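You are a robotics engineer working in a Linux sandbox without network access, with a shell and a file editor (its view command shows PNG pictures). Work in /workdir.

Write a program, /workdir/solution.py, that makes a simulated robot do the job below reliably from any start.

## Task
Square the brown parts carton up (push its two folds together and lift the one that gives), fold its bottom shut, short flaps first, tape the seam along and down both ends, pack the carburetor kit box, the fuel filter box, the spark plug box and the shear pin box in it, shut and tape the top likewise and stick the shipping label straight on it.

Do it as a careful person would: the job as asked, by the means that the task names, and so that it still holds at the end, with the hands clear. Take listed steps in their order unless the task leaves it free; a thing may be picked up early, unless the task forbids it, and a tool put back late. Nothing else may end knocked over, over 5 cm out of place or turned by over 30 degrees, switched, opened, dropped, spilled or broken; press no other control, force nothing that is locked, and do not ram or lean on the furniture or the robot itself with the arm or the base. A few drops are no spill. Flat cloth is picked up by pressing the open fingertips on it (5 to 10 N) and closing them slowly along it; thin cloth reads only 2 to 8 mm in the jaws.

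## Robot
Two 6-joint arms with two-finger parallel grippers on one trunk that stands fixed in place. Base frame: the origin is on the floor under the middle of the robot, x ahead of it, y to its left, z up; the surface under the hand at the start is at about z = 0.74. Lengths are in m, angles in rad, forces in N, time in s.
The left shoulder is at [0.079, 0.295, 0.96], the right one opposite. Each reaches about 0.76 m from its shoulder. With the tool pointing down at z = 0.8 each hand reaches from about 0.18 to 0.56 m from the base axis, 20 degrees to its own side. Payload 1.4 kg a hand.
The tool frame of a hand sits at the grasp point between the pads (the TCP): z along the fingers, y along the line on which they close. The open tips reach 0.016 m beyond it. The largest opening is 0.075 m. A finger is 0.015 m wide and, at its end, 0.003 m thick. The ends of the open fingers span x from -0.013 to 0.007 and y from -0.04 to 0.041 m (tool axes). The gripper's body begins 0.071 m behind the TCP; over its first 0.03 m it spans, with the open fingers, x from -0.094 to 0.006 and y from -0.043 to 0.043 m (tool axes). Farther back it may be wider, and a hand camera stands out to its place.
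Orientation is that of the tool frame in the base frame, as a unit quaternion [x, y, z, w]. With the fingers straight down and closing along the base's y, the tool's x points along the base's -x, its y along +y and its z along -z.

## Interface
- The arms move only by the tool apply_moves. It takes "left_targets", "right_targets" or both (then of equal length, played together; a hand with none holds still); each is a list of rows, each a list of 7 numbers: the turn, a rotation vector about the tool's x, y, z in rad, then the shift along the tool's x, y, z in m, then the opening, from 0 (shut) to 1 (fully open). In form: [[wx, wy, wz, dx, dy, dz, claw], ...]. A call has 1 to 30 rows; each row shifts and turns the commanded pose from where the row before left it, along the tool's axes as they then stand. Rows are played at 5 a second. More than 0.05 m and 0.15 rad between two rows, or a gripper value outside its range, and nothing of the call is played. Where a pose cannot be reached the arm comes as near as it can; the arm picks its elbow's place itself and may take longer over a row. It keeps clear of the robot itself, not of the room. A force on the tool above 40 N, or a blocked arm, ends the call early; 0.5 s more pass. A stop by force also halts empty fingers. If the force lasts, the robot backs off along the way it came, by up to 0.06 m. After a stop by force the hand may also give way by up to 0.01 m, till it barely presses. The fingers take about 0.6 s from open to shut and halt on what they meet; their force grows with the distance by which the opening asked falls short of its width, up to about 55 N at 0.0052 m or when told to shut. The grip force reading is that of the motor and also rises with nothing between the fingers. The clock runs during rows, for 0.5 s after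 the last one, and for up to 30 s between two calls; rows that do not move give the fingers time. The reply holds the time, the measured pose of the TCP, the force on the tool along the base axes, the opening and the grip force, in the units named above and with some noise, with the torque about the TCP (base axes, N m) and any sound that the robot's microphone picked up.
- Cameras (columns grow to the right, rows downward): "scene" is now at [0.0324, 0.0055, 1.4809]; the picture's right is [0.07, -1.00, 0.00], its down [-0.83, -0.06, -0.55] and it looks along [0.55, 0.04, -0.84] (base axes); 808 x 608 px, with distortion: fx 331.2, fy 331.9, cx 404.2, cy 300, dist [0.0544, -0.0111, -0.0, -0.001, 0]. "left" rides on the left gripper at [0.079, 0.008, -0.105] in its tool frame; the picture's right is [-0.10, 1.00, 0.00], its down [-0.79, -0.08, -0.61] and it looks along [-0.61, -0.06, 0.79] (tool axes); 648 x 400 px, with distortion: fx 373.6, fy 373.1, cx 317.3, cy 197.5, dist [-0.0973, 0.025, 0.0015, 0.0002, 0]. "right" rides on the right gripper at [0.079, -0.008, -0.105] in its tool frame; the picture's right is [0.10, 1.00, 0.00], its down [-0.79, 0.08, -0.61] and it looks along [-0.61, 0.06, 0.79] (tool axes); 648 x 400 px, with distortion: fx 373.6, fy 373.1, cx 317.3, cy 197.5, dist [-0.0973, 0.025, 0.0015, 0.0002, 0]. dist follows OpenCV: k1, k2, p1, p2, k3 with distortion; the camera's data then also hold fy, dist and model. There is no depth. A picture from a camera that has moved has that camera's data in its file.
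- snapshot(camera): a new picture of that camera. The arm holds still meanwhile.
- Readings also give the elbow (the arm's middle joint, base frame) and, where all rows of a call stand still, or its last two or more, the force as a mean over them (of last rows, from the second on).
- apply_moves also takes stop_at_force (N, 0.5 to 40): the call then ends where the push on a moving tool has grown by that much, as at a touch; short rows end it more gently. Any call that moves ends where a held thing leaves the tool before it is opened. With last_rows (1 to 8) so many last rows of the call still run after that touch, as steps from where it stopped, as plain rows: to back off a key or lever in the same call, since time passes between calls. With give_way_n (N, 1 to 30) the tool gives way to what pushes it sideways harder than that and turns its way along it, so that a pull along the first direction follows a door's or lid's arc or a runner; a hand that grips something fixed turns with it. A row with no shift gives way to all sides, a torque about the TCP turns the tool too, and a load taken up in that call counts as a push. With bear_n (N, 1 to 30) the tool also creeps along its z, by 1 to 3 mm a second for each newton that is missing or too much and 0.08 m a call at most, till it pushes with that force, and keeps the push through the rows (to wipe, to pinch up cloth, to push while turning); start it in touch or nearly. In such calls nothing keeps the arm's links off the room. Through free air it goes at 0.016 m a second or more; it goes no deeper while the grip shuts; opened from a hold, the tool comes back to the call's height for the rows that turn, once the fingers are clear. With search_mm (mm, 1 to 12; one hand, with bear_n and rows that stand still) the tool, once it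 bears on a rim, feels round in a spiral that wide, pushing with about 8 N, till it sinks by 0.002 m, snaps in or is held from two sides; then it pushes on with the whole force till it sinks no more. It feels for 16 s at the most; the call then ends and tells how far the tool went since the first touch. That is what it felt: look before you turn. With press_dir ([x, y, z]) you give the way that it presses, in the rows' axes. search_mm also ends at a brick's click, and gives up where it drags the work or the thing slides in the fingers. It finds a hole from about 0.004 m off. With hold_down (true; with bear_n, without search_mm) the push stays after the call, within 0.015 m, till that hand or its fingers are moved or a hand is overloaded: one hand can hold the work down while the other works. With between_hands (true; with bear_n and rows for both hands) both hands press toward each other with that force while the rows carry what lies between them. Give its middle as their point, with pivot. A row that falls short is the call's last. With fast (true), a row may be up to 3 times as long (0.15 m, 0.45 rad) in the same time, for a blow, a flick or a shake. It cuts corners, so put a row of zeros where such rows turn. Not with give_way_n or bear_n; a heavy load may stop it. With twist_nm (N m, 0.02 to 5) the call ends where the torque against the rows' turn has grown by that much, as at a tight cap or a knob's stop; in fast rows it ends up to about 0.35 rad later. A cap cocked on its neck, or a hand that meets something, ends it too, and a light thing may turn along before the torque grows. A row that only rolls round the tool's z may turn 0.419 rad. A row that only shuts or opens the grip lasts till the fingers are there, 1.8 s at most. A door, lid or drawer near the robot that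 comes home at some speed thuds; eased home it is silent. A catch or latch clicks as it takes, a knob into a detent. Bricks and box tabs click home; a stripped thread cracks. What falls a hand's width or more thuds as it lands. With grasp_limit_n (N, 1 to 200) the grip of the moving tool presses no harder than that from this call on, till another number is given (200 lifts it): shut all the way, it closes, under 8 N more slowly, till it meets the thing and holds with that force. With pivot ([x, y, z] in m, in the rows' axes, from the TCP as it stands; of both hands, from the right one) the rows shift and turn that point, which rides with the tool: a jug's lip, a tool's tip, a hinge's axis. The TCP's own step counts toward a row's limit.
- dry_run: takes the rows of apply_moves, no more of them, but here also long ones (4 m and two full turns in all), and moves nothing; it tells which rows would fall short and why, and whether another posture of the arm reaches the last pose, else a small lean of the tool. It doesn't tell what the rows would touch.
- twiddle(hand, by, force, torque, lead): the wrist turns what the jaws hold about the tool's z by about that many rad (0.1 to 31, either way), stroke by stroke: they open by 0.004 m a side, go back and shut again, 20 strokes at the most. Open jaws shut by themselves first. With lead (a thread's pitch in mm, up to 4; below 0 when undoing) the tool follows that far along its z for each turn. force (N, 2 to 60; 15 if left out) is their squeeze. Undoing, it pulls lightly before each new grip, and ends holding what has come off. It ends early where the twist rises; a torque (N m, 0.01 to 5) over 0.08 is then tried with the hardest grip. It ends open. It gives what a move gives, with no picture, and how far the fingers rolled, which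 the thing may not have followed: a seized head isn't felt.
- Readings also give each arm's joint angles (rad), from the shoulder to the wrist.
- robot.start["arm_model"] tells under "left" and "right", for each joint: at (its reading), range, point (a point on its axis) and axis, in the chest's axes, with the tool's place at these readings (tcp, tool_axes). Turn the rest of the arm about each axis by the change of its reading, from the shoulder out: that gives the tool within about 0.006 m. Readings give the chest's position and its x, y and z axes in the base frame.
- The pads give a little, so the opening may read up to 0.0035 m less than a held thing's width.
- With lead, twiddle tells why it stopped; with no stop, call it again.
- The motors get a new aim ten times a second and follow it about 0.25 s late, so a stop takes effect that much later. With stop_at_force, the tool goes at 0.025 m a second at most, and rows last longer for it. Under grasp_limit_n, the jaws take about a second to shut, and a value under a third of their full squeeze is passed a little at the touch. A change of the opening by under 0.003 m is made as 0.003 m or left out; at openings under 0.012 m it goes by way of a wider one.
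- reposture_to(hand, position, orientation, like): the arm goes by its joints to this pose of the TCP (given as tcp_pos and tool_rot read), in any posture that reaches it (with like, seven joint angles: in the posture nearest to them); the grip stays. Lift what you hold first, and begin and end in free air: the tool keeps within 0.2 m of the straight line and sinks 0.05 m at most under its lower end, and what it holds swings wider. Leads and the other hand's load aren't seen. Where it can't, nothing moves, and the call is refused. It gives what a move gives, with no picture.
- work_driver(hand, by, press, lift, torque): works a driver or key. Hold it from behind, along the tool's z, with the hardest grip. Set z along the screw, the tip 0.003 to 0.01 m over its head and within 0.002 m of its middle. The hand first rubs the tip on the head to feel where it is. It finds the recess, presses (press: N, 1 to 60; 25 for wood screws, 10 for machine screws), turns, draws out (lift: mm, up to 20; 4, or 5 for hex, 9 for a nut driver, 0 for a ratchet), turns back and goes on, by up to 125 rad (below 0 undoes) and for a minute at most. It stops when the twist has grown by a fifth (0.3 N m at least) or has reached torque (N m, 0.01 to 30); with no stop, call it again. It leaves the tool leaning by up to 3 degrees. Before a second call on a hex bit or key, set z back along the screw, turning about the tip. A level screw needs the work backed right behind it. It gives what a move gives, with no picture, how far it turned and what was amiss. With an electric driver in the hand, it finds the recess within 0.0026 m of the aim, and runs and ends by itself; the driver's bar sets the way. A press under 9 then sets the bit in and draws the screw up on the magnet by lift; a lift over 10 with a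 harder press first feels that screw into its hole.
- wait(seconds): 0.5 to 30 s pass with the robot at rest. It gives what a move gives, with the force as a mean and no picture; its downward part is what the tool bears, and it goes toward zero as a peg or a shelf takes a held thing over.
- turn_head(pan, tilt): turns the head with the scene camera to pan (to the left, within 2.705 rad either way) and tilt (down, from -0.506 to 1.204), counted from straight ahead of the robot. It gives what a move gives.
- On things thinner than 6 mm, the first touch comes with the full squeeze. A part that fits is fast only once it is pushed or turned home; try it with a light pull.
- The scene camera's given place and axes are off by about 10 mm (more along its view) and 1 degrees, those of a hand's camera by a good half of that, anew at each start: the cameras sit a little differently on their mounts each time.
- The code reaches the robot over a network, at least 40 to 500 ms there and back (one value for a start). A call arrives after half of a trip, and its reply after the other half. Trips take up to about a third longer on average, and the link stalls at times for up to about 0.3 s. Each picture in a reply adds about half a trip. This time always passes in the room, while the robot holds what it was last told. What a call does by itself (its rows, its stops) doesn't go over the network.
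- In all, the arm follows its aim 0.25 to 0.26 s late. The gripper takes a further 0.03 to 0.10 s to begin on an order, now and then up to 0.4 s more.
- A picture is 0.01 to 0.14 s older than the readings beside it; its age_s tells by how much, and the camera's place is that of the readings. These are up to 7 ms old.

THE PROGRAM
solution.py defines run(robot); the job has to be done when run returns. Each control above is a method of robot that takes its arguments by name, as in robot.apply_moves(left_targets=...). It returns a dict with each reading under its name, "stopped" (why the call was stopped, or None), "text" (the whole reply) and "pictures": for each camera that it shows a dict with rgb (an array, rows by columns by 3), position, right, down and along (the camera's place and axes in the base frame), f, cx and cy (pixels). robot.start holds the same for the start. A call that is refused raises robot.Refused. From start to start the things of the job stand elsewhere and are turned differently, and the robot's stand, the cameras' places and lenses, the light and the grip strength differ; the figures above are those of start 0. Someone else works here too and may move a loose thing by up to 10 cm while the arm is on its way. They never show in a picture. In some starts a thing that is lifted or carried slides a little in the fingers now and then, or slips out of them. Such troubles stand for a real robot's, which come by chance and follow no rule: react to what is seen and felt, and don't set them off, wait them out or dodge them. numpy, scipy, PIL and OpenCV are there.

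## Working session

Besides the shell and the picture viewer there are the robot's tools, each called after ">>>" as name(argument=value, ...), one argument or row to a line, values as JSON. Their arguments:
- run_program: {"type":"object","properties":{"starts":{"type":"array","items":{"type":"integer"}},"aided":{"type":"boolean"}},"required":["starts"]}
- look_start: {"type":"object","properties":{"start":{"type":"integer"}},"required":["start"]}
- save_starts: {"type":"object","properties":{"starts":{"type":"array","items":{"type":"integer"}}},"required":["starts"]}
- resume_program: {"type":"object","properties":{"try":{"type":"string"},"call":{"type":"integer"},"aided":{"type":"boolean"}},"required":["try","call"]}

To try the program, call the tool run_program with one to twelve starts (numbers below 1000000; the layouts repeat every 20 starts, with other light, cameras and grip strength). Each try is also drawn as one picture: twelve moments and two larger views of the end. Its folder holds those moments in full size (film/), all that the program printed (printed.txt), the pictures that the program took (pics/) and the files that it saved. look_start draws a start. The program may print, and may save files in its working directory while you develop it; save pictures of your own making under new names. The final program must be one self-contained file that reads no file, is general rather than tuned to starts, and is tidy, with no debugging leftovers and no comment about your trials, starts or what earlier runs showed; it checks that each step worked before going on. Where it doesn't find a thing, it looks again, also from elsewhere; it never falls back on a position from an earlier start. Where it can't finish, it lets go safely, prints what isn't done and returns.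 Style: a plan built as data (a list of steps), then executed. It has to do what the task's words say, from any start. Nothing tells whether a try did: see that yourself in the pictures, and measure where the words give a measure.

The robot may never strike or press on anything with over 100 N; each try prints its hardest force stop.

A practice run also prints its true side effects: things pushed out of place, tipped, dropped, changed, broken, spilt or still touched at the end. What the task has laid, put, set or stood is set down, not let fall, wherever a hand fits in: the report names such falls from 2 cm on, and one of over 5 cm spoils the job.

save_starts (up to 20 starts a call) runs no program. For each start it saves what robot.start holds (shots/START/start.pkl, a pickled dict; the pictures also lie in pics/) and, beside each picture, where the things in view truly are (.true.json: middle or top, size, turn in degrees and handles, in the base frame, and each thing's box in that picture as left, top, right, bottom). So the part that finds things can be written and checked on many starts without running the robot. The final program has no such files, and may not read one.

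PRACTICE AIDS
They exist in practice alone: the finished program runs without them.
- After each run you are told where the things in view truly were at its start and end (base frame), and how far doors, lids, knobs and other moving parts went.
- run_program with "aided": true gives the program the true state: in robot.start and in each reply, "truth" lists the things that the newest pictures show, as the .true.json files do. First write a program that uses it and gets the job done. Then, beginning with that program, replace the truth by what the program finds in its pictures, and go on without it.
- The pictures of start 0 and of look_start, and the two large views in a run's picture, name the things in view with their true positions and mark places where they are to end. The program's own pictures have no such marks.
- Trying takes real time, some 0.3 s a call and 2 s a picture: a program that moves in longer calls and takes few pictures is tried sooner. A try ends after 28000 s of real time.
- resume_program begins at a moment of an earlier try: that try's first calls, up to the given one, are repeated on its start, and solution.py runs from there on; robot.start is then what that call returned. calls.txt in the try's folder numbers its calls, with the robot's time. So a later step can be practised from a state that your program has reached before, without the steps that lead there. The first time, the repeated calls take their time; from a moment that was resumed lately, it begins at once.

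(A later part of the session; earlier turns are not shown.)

View /workdir/pics/a.png

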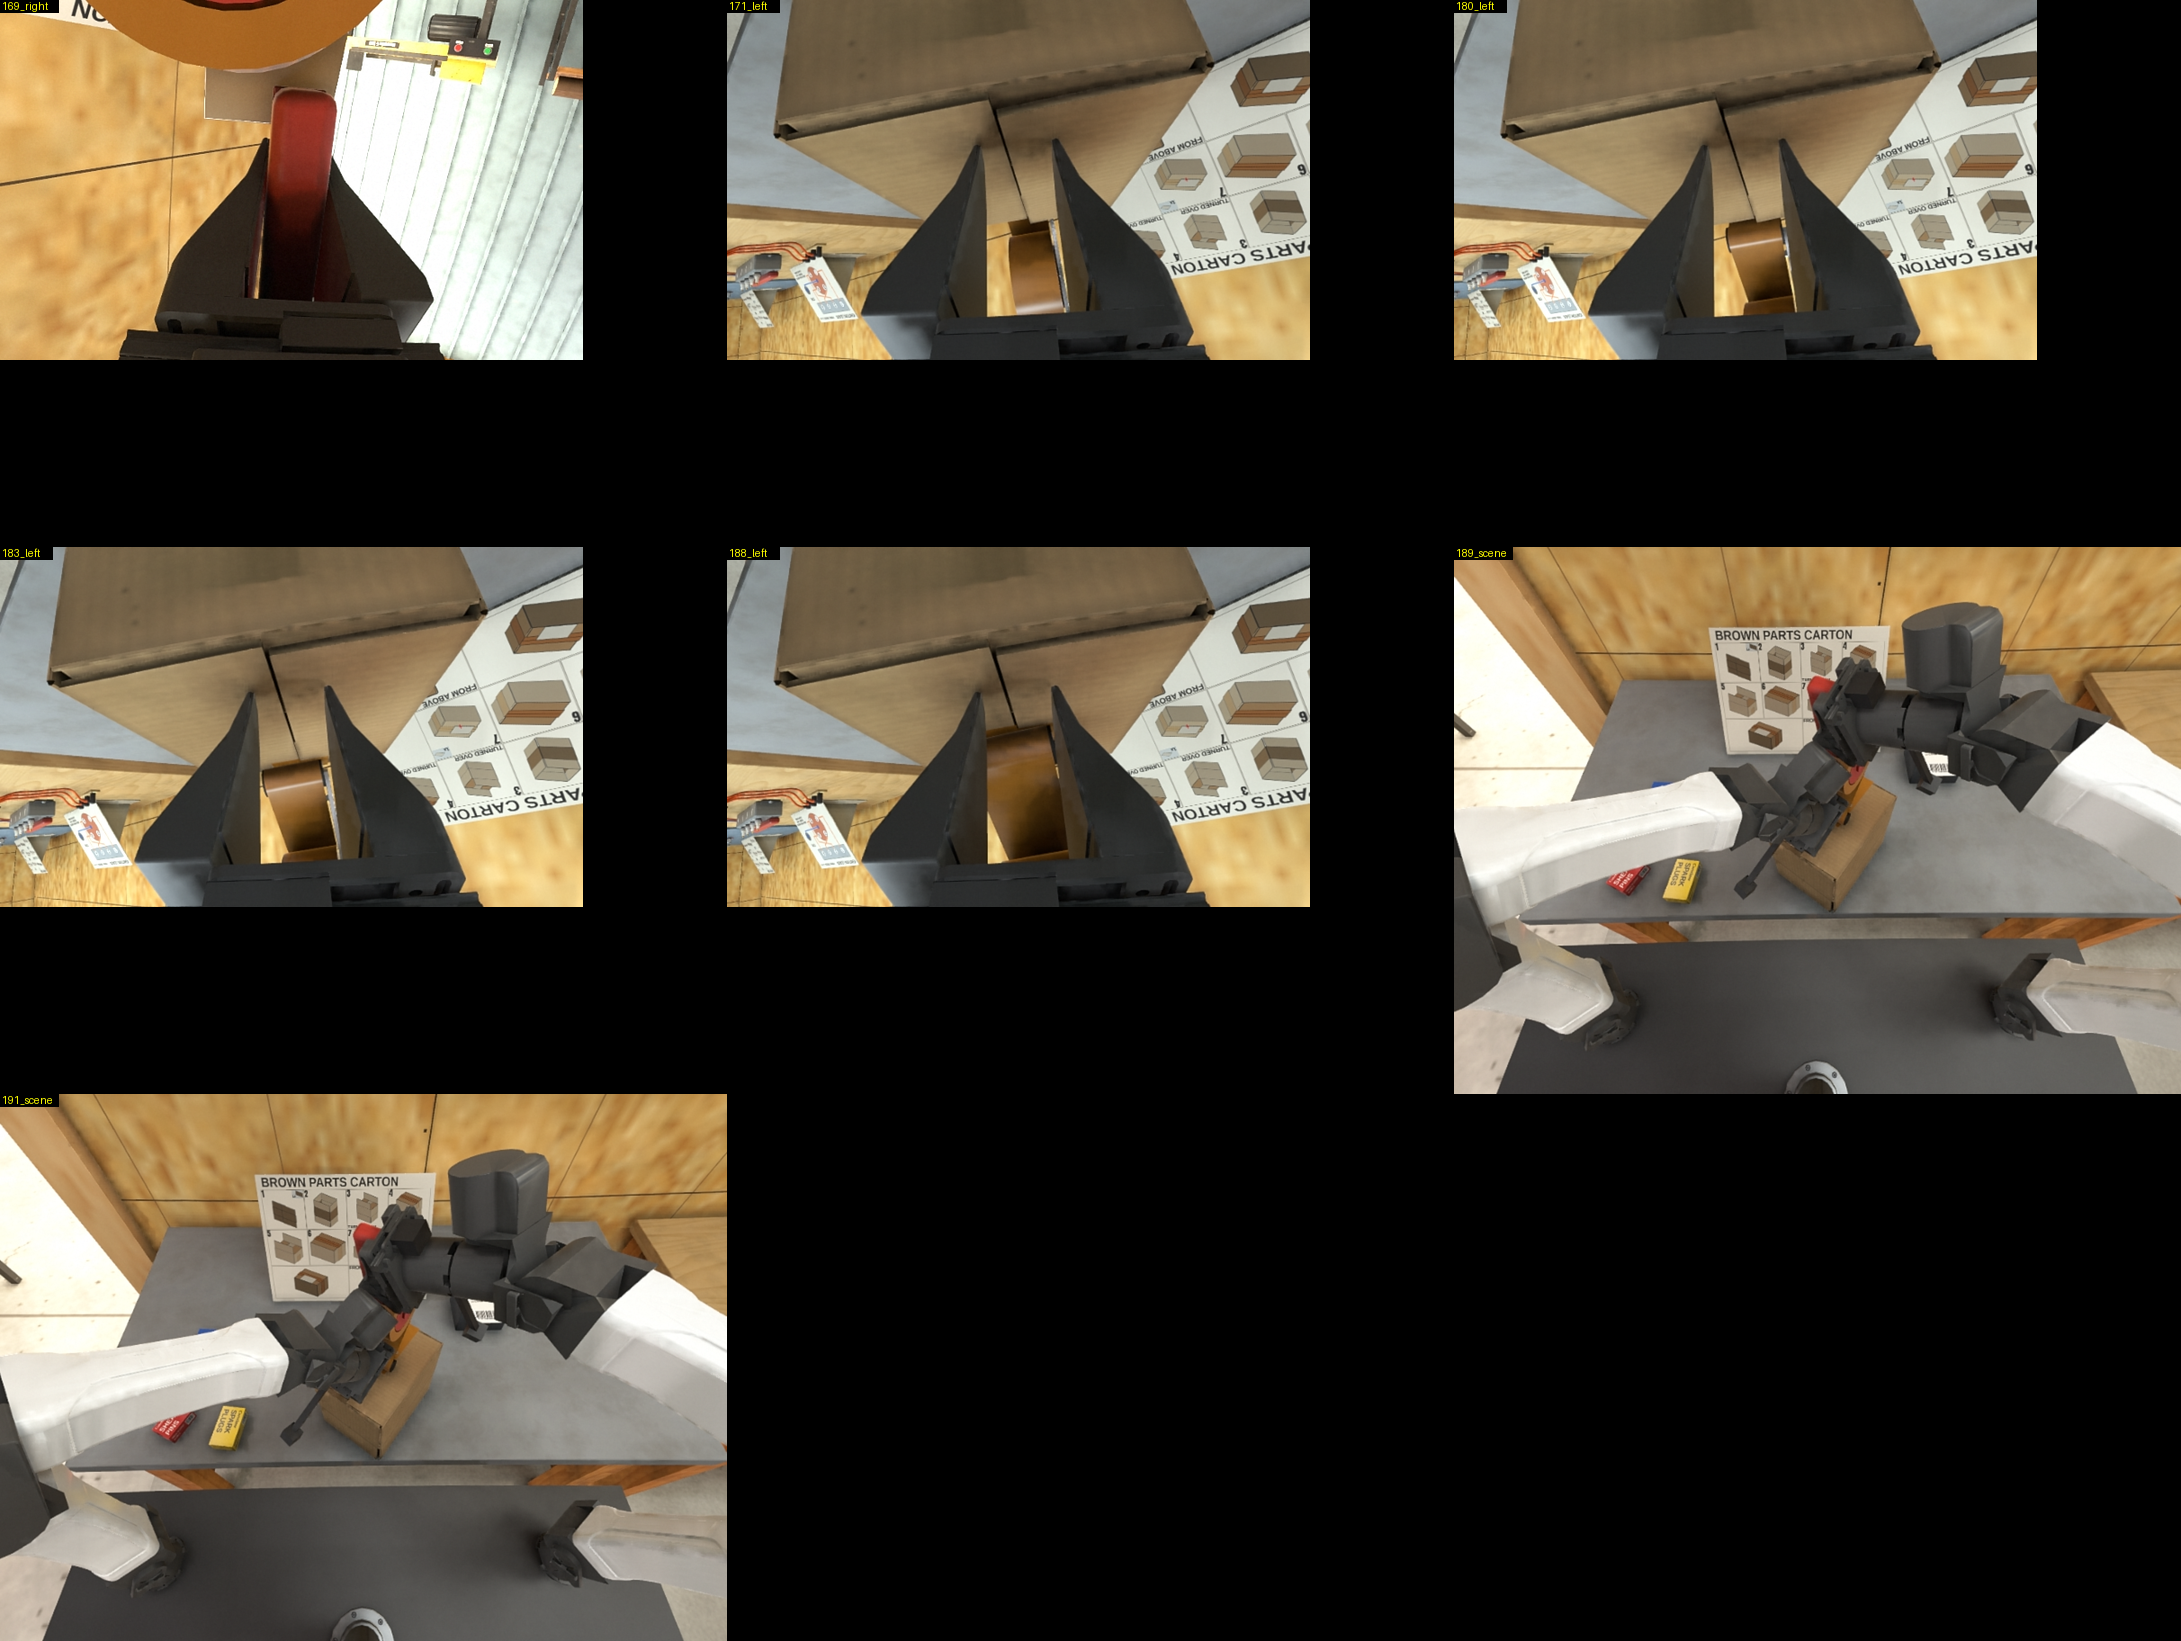

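```bash
cd /workdir; cat > dev/crop.py <<'E'
import sys,cv2,numpy as np
# crop.py x0 y0 x1 y1 scale files...
x0,y0,x1,y1,k=map(float,sys.argv[1:6]); ims=[cv2.resize(cv2.imread(f)[int(y0):int(y1),int(x0):int(x1)],None,fx=k,fy=k,interpolation=cv2.INTER_CUBIC) for f in sys.argv[6:]]
cv2.imwrite('/workdir/pics/a.png',np.hstack(ims))
E
python3 dev/crop.py 340 220 520 420 4 runs/049_start8/pics/189_scene.png runs/049_start8/pics/191_scene.png
```

```text
(no output)
```

View /workdir/pics/a.png

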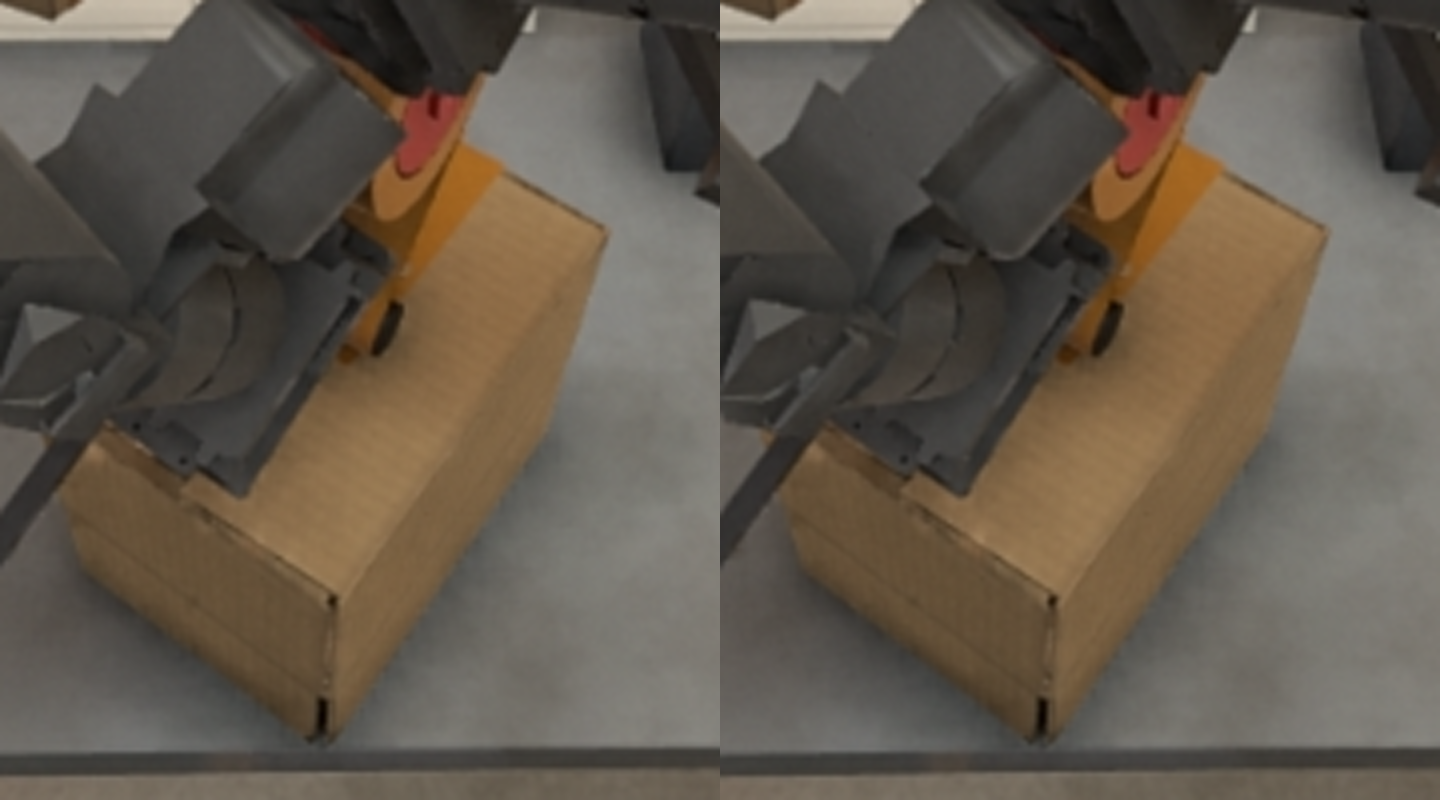

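```bash
cd /workdir; ls; ls dev; wc -l dev/*.py
```

```text
__pycache__
dev
pics
runs
shots
solution.py
start0
__pycache__
crop.py
geo.py
kin0.py
last
lib.py
mont.py
opt.py
ortho.py
see
stages.py
    4 dev/crop.py
  136 dev/geo.py
   20 dev/kin0.py
  215 dev/lib.py
   14 dev/mont.py
   19 dev/opt.py
   22 dev/ortho.py
  189 dev/stages.py
  619 total
```

```bash
cd /workdir; cat dev/lib.py
```

```text
import math,time,pickle,json,os
import numpy as np, cv2
from scipy.spatial.transform import Rotation as Rot
np.set_printoptions(precision=4,suppress=True,linewidth=170)
A=lambda *a: np.array(a,float)
X,Y,Z=np.eye(3)
rad=math.radians; deg=math.degrees
def unit(v): v=np.asarray(v,float); return v/np.linalg.norm(v)
def rot(v): return Rot.from_rotvec(v).as_matrix()
def rotvec(R): return Rot.from_matrix(R).as_rotvec()
def Rz(a): return rot(Z*a)
def frame(z,x):
    z=unit(z); x=unit(np.asarray(x,float)-z*np.dot(x,z)); return np.c_[x,np.cross(z,x),z]
DOWN=frame(-Z,-X)
LO=A(-2.583,-1.536,.035,-1.536,.035,-2.059); HI=A(3.019,2.059,3.054,1.536,3.107,2.059)
def _rx(a): c,s=math.cos(a),math.sin(a); return np.array([[1,0,0],[0,c,-s],[0,s,c]])
def _ry(a): c,s=math.cos(a),math.sin(a); return np.array([[c,0,s],[0,1,0],[-s,0,c]])
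def _rz(a): c,s=math.cos(a),math.sin(a); return np.array([[c,-s,0],[s,c,0],[0,0,1]])
T0=np.array([[0,0,1],[0,1,0],[-1,0,0.]])
def fk(side,q):
    """side +1 left, -1 right. returns tcp, R, joint points, axes"""
    R=_rz(-side*q[0]); p=A(.06,side*.3,.96); P=[p]; Ax=[-side*Z]
    p=p+R@A(.02,0,0); P.append(p); Ax.append(R[:,1]); R=R@_ry(q[1])
    p=p+R@A(0,0,.264); P.append(p); Ax.append(R[:,1]); R=R@_ry(q[2]-math.pi/2)
    p=p+R@A(.245,0,.06); P.append(p); Ax.append(R[:,1]); R=R@_ry(q[3])
    p=p+R@A(.074,0,0); P.append(p); Ax.append(side*R[:,2]); R=R@_rz(side*(q[4]-math.pi/2))
    P.append(p); Ax.append(-side*R[:,0]); R=R@_rx(-side*q[5])
    return p+R@A(.1663,0,-.044),R@T0,np.array(P),np.array(Ax)
def ik_all(side,p,R):
    """closed form; list of joint vectors (not limited)"""
    w=p-R@A(.044,0,.1663); d=w-A(.06,side*.3,.96); out=[]
    yaw=math.atan2(d[1],d[0]); r=math.hypot(d[0],d[1])-.02; h=d[2]
    M=_rz(-yaw)@R@T0.T
    psi=math.asin(max(-1,min(1,M[1,0]))); pitch=math.atan2(-M[2,0],M[0,0])
    for pitch in (pitch,):
        N=_rz(-psi)@_ry(-pitch)@M; roll=math.atan2(N[2,1],N[1,1])
        a=r-.074*math.cos(pitch); b=h+.074*math.sin(pitch)
        L1=.264;L2=math.hypot(.245,.06);D=math.hypot(a,b)
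        c=(D*D-L1*L1-L2*L2)/(2*L1*L2)
        if abs(c)>1: continue
        e=math.acos(c); q2=math.atan2(a,b)-math.atan2(L2*math.sin(e),L1+L2*math.cos(e))
        q3=e+math.atan2(.06,.245)
        q4=pitch-q2-(q3-math.pi/2); q4=(q4+math.pi)%(2*math.pi)-math.pi
        out.append(A(-side*yaw,q2,q3,q4,math.pi/2+side*psi,-side*roll))
    return out
def ik(side,p,R):
    s=ik_all(side,p,R); return s[0] if s else None
def margin(side,p,R):
    q=ik(side,p,R)
    if q is None: return -1.
    lo=LO.copy(); lo[2]=.3
    return float(min((q-lo).min(),(HI-q).min()))
class Hand:
    def __init__(s,name,side): s.name=name; s.side=side; s.grip=1.
class Bot:
    def __init__(s,robot):
        s.robot=robot; s.L=Hand('left',1); s.R=Hand('right',-1); s.n=0; s.truth={}
        s.logf=open('log.txt','a'); s.read(robot.start,True)
        for h in (s.L,s.R): h.grip=min(1.,h.open/.075) if h.force_grip<5 else 0.
        s.states={}
        if s.t>0:
            import glob
            best=None
            for f in sorted(glob.glob('/workdir/runs/*/state.pkl'))[::-1]:
                try: st=pickle.load(open(f,'rb'))
                except Exception: continue
                for t,v in st.items():
                    d=abs(t-s.t)*.001+np.linalg.norm(v['p'][0]-s.L.p)+np.linalg.norm(v['p'][1]-s.R.p)
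                    if best is None or d<best[0]-1e-9: best=(d,v,f,t)
            if best and best[0]<.004:
                for h,c in zip((s.L,s.R),best[1]['c']): h.cp,h.cR,h.grip=c
                s.mem=best[1].get('mem',{}); s.truth={**best[1].get('truth',{}),**s.truth}
                s.log('resumed',best[2],best[3],s.t,round(best[0],4))
            else: s.log('NO STATE FOUND')
    mem={}
    def keep(s):
        s.states[s.t]=dict(p=(s.L.p,s.R.p),c=[(h.cp,h.cR,h.grip) for h in (s.L,s.R)],mem=dict(s.mem),truth=dict(s.truth))
        pickle.dump(s.states,open('state.pkl','wb'))
    def log(s,*a): print(*a,file=s.logf,flush=True)
    def read(s,r,sync=False):
        s.last=r
        if r.get('truth'): s.truth.update({t['name'].replace('brown parts ',''):t for t in r['truth']})
        if 'left_tcp_pos' not in r: return r
        s.t=r['t']
        for h in (s.L,s.R):
            n=h.name; h.p=np.array(r[n+'_tcp_pos']); h.Rm=Rot.from_quat(r[n+'_tool_rot']).as_matrix()
            h.F=np.array(r[n+'_force']); h.T=np.array(r[n+'_ft_torque']); h.open=r[n+'_opening']; h.force_grip=r[n+'_grasp_force']
            h.q=np.delete(r[n+'_joint angles'],2)
            if sync: h.cp,h.cR=h.p.copy(),h.Rm.copy()
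        return r
    def extra(s,r):
        std=('t:','left_','right_','chest','head pan','left joints allow','right joints allow','stops so far','stopped in')
        return ' | '.join(l for l in r['text'].split('\n') if not l.startswith(std))
    def path(s,h,wps,step,turn,n_min=None):
        p,R,g=h.cp,h.cR,h.grip; segs=[]
        for w in wps:
            p1=p if w[0] is None else np.asarray(w[0],float); R1=R if len(w)<2 or w[1] is None else w[1]; g1=g if len(w)<3 or w[2] is None else w[2]
            n=max(1,math.ceil(np.linalg.norm(p1-p)/step-1e-6),math.ceil(np.linalg.norm(rotvec(R.T@R1))/turn-1e-6))
            segs.append([p,R,p1,R1,g1,n]); p,R,g=p1,R1,g1
        return segs
    def move(s,L=None,R=None,step=.03,turn=.12,tag='',**kw):
        """L,R: lists of (p,R,grip) waypoints."""
        job={h:s.path(h,w,step,turn) for h,w in ((s.L,L),(s.R,R)) if w}
        if len(job)==2 and len(job[s.L])==len(job[s.R]):
            for a,b in zip(job[s.L],job[s.R]): a[5]=b[5]=max(a[5],b[5])
        poses={}
        for h,segs in job.items():
            poses[h]=[]
            for p,Ra,p1,R1,g,n in segs:
                w=rotvec(Ra.T@R1)
                poses[h]+=[(p+(p1-p)*k/n,Ra@rot(w*k/n),g) for k in range(1,n+1)]
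        N=max(len(v) for v in poses.values())
        for v in poses.values(): v+=[v[-1]]*(N-len(v))
        for i in range(0,N,30):
            args={}
            for h,v in poses.items():
                rows=[]
                for p,Rr,g in v[i:i+30]:
                    rows.append([*rotvec(h.cR.T@Rr),*(h.cR.T@(p-h.cp)),float(g)]); h.cp,h.cR,h.grip=p,Rr,g
                args[h.name+'_targets']=[[float(x) for x in r] for r in rows]
            r=s.read(s.robot.apply_moves(**args,**kw)); s.n+=1
            s.report(tag,poses.keys(),r)
            for h in poses:
                if r['stopped'] or any(k.startswith(h.name+' hand out of reach') for k in r) or any(k in kw for k in('bear_n','give_way_n')): h.cp,h.cR=h.p.copy(),h.Rm.copy()
            s.keep()
            if r['stopped'] or any('hand out of reach' in k for k in r): break
        return r
    def report(s,tag,hands,r):
        I=lambda v:','.join(str(int(round(x))) for x in v)
        s.log(f'#{s.n} {tag}',*[f'{h.name[0].upper()} {I(h.p*1e3)} e{I((h.p-h.cp)*1e3)} F{I(h.F)} o{h.open*1e3:.0f}' for h in hands],(r['stopped'] or '')[:90],s.extra(r)[:200],'|',s.cstr())
    def go(s,h,p=None,R=None,g=None,**kw):
        return s.move(**{'L' if h is s.L else 'R':[(p,R,g)]},**kw)
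    def via(s,h,wps,**kw): return s.move(**{'L' if h is s.L else 'R':wps},**kw)
    def repost(s,h,p,R,tag=''):
        q=ik(h.side,p,R); kw={} if q is None else dict(like=[float(x) for x in np.insert(q,2,0)])
        r=s.read(s.robot.reposture_to(hand=h.name,position=[float(x) for x in p],orientation=[float(x) for x in Rot.from_matrix(R).as_quat()],**kw)); s.n+=1
        h.cp,h.cR=np.array(p,float),R; s.report('repost '+tag,[h],r); s.keep(); return r
    def wait(s,t=.5):
        r=s.read(s.robot.wait(seconds=t)); s.n+=1; s.report('wait',[s.L,s.R],r); s.keep(); return r
    def head(s,pan,tilt): s.n+=1; return s.read(s.robot.turn_head(pan=pan,tilt=tilt))
    def snap(s,cam='scene',tag=''):
        r=s.read(s.robot.snapshot(camera=cam)); s.n+=1; pic=r['pictures'][cam]
        s.log(f'#{s.n} snap {cam} {tag}',s.cstr()); s.keep()
        pickle.dump(dict(pic=pic,truth=r.get('truth'),L=(s.L.p,s.L.Rm,s.L.q,s.L.open),R=(s.R.p,s.R.Rm,s.R.q,s.R.open)),open(f'snap_{s.n:03d}_{cam}_{tag}.pkl','wb'))
        return pic
    def cstr(s):
        out=[]
        for t in s.last.get('truth') or []:
            n=t['name']
            if n=='brown parts carton': out.append(f"C{[round(x*1e3) for x in t['centre']]}y{t['yaw']:.0f}t{t['tilt']}".replace(' ',''))
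            elif 'now' in t and abs(t['now'])>1.5 and 'back wall' not in n: out.append(f"{''.join(w[0] for w in n.split()[3:])}{t['now']:.{int(abs(t['now'])<10)}f}")
        return ' '.join(sorted(out))
CAM={1:A(.079,.008,-.105),-1:A(.079,-.008,-.105)}
def look_pose(side,target,dist,along,up_hint):
    """tool pose that puts the camera at dist from the target, looking along 'along'"""
    al=unit(A(-.61,-.06*side,.79)); dn=unit(A(-.79,-.08*side,-.61))
    Ct=frame(al,dn); Cw=frame(along,up_hint); R=Cw@Ct.T
    return np.asarray(target)-unit(along)*dist-R@CAM[side],R
def project(pic,P):
    P=np.atleast_2d(P)-pic['position']; x=P@pic['right'];y=P@pic['down'];z=P@pic['along']
    x=x/z;y=y/z;k1,k2,p1,p2,k3=pic['dist'];r2=x*x+y*y;f=1+k1*r2+k2*r2*r2+k3*r2**3
    return np.c_[pic['cx']+pic['f']*(x*f+2*p1*x*y+p2*(r2+2*x*x)),pic['cy']+pic['fy']*(y*f+p1*(r2+2*y*y)+2*p2*x*y)]
def rays(pic,uv):
    K=np.array([[pic['f'],0,pic['cx']],[0,pic['fy'],pic['cy']],[0,0,1]])
    n=cv2.undistortPoints(np.asarray(uv,float).reshape(-1,1,2),K,np.array(pic['dist'],float)).reshape(-1,2)
    return n[:,:1]*pic['right']+n[:,1:]*pic['down']+pic['along']
def on_plane(pic,uv,z):
    d=rays(pic,uv); return pic['position']+d*((z-pic['position'][2])/d[:,2:])

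def tipto(P,R): return np.asarray(P)-R[:,2]*.016
def tip(h): return h.p+h.Rm[:,2]*.016
KJ=A(80,80,80,10,10,10)
def jac(side,q,point=None):
    p,R,P,Ax=fk(side,q); pt=p if point is None else point
    return np.vstack([np.cross(Ax,pt-P).T,Ax.T])
def loaded(side,p,R,F,at=None,M=(0,0,0)):
    """command pose under which the hand rests at (p,R) while it exerts force F at point 'at' (default: tip)"""
    q=ik(side,p,R); at=p+R[:,2]*.016 if at is None else at
    dq=jac(side,q,at).T@np.r_[F,M]/KJ
    return fk(side,q+dq)[:2]
def felt(h,at=None):
    q=ik(h.side,h.p,h.Rm); tau=(ik(h.side,h.cp,h.cR)-q)*KJ
    w=1/A(.4,1,.8,.08,.08,.06); J=jac(h.side,q,tip(h) if at is None else at)[:3]
    return np.linalg.lstsq(J.T*w[:,None],tau*w,rcond=None)[0]
def aim(head,tilt,x):
    """tool pointing 'tilt' deg from straight down toward heading 'head' deg, tool x as near to x as it can be"""
    h,t=rad(head),rad(tilt)
    return frame(A(math.sin(t)*math.cos(h),math.sin(t)*math.sin(h),-math.cos(t)),x)
TIP=A(0,0,.016)
def press(h,P,R,F,g=None,pt=TIP):
    """waypoint: tool point pt rests at P, pushing with F"""
    return (*loaded(h.side,P-R@pt,R,np.asarray(F,float),at=P),g)
def at(P,R,g=None,pt=TIP): return (P-R@pt,R,g)
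def where(h,pt=TIP): return h.p+h.Rm@pt
def blade(head,tilt,n,xs):
    """tool z by heading and tilt, closing direction as near to n as it can be, x on the side of xs"""
    z=aim(head,tilt,X+.3*Y)[:,2]; x=np.cross(n,z); return frame(z,x*np.sign(x@xs))
def cframe(b):
    t=b.truth['carton']; c=A(*t['centre']); C=Rz(rad(t['yaw']+90)); c[2]=.74
    return C,lambda bb,a,z: c+C@A(bb,a,z)
def sweep(b,h,pt,R,H,e0,e1,r,goal,Fr,Ft,lead=12,g=None,other=None,tag='sw',step=.01,n=14):
    """closed-loop arc about H; other(F) gives the other hand's waypoint"""
    for i in range(n):
        d=where(h,pt)-H; ph=deg(math.atan2(d@e1,d@e0))
        if ph>goal-2: return True
        if i and ph-last<.4*lead: Ft=min(Ft+1,14)
        last=ph
        a=rad(min(ph+lead,goal+2)); m=(a+rad(ph))/2
        er=lambda a:math.cos(a)*e0+math.sin(a)*e1
        F=Ft*er(m+math.pi/2)-Fr*er(m)
        job={h.name[0].upper():[press(h,H+r*er(a),R,F,g,pt)]}
        if other: job['R' if h is b.L else 'L']=[other(F)]
        b.move(**job,step=step,tag=tag)
        d=where(h,pt)-H; b.log('    felt',felt(h,where(h,pt)).round(1),Ft,round(deg(math.atan2(d@e1,d@e0))),round(math.hypot(d@e0,d@e1)*1e3))
    return False
```

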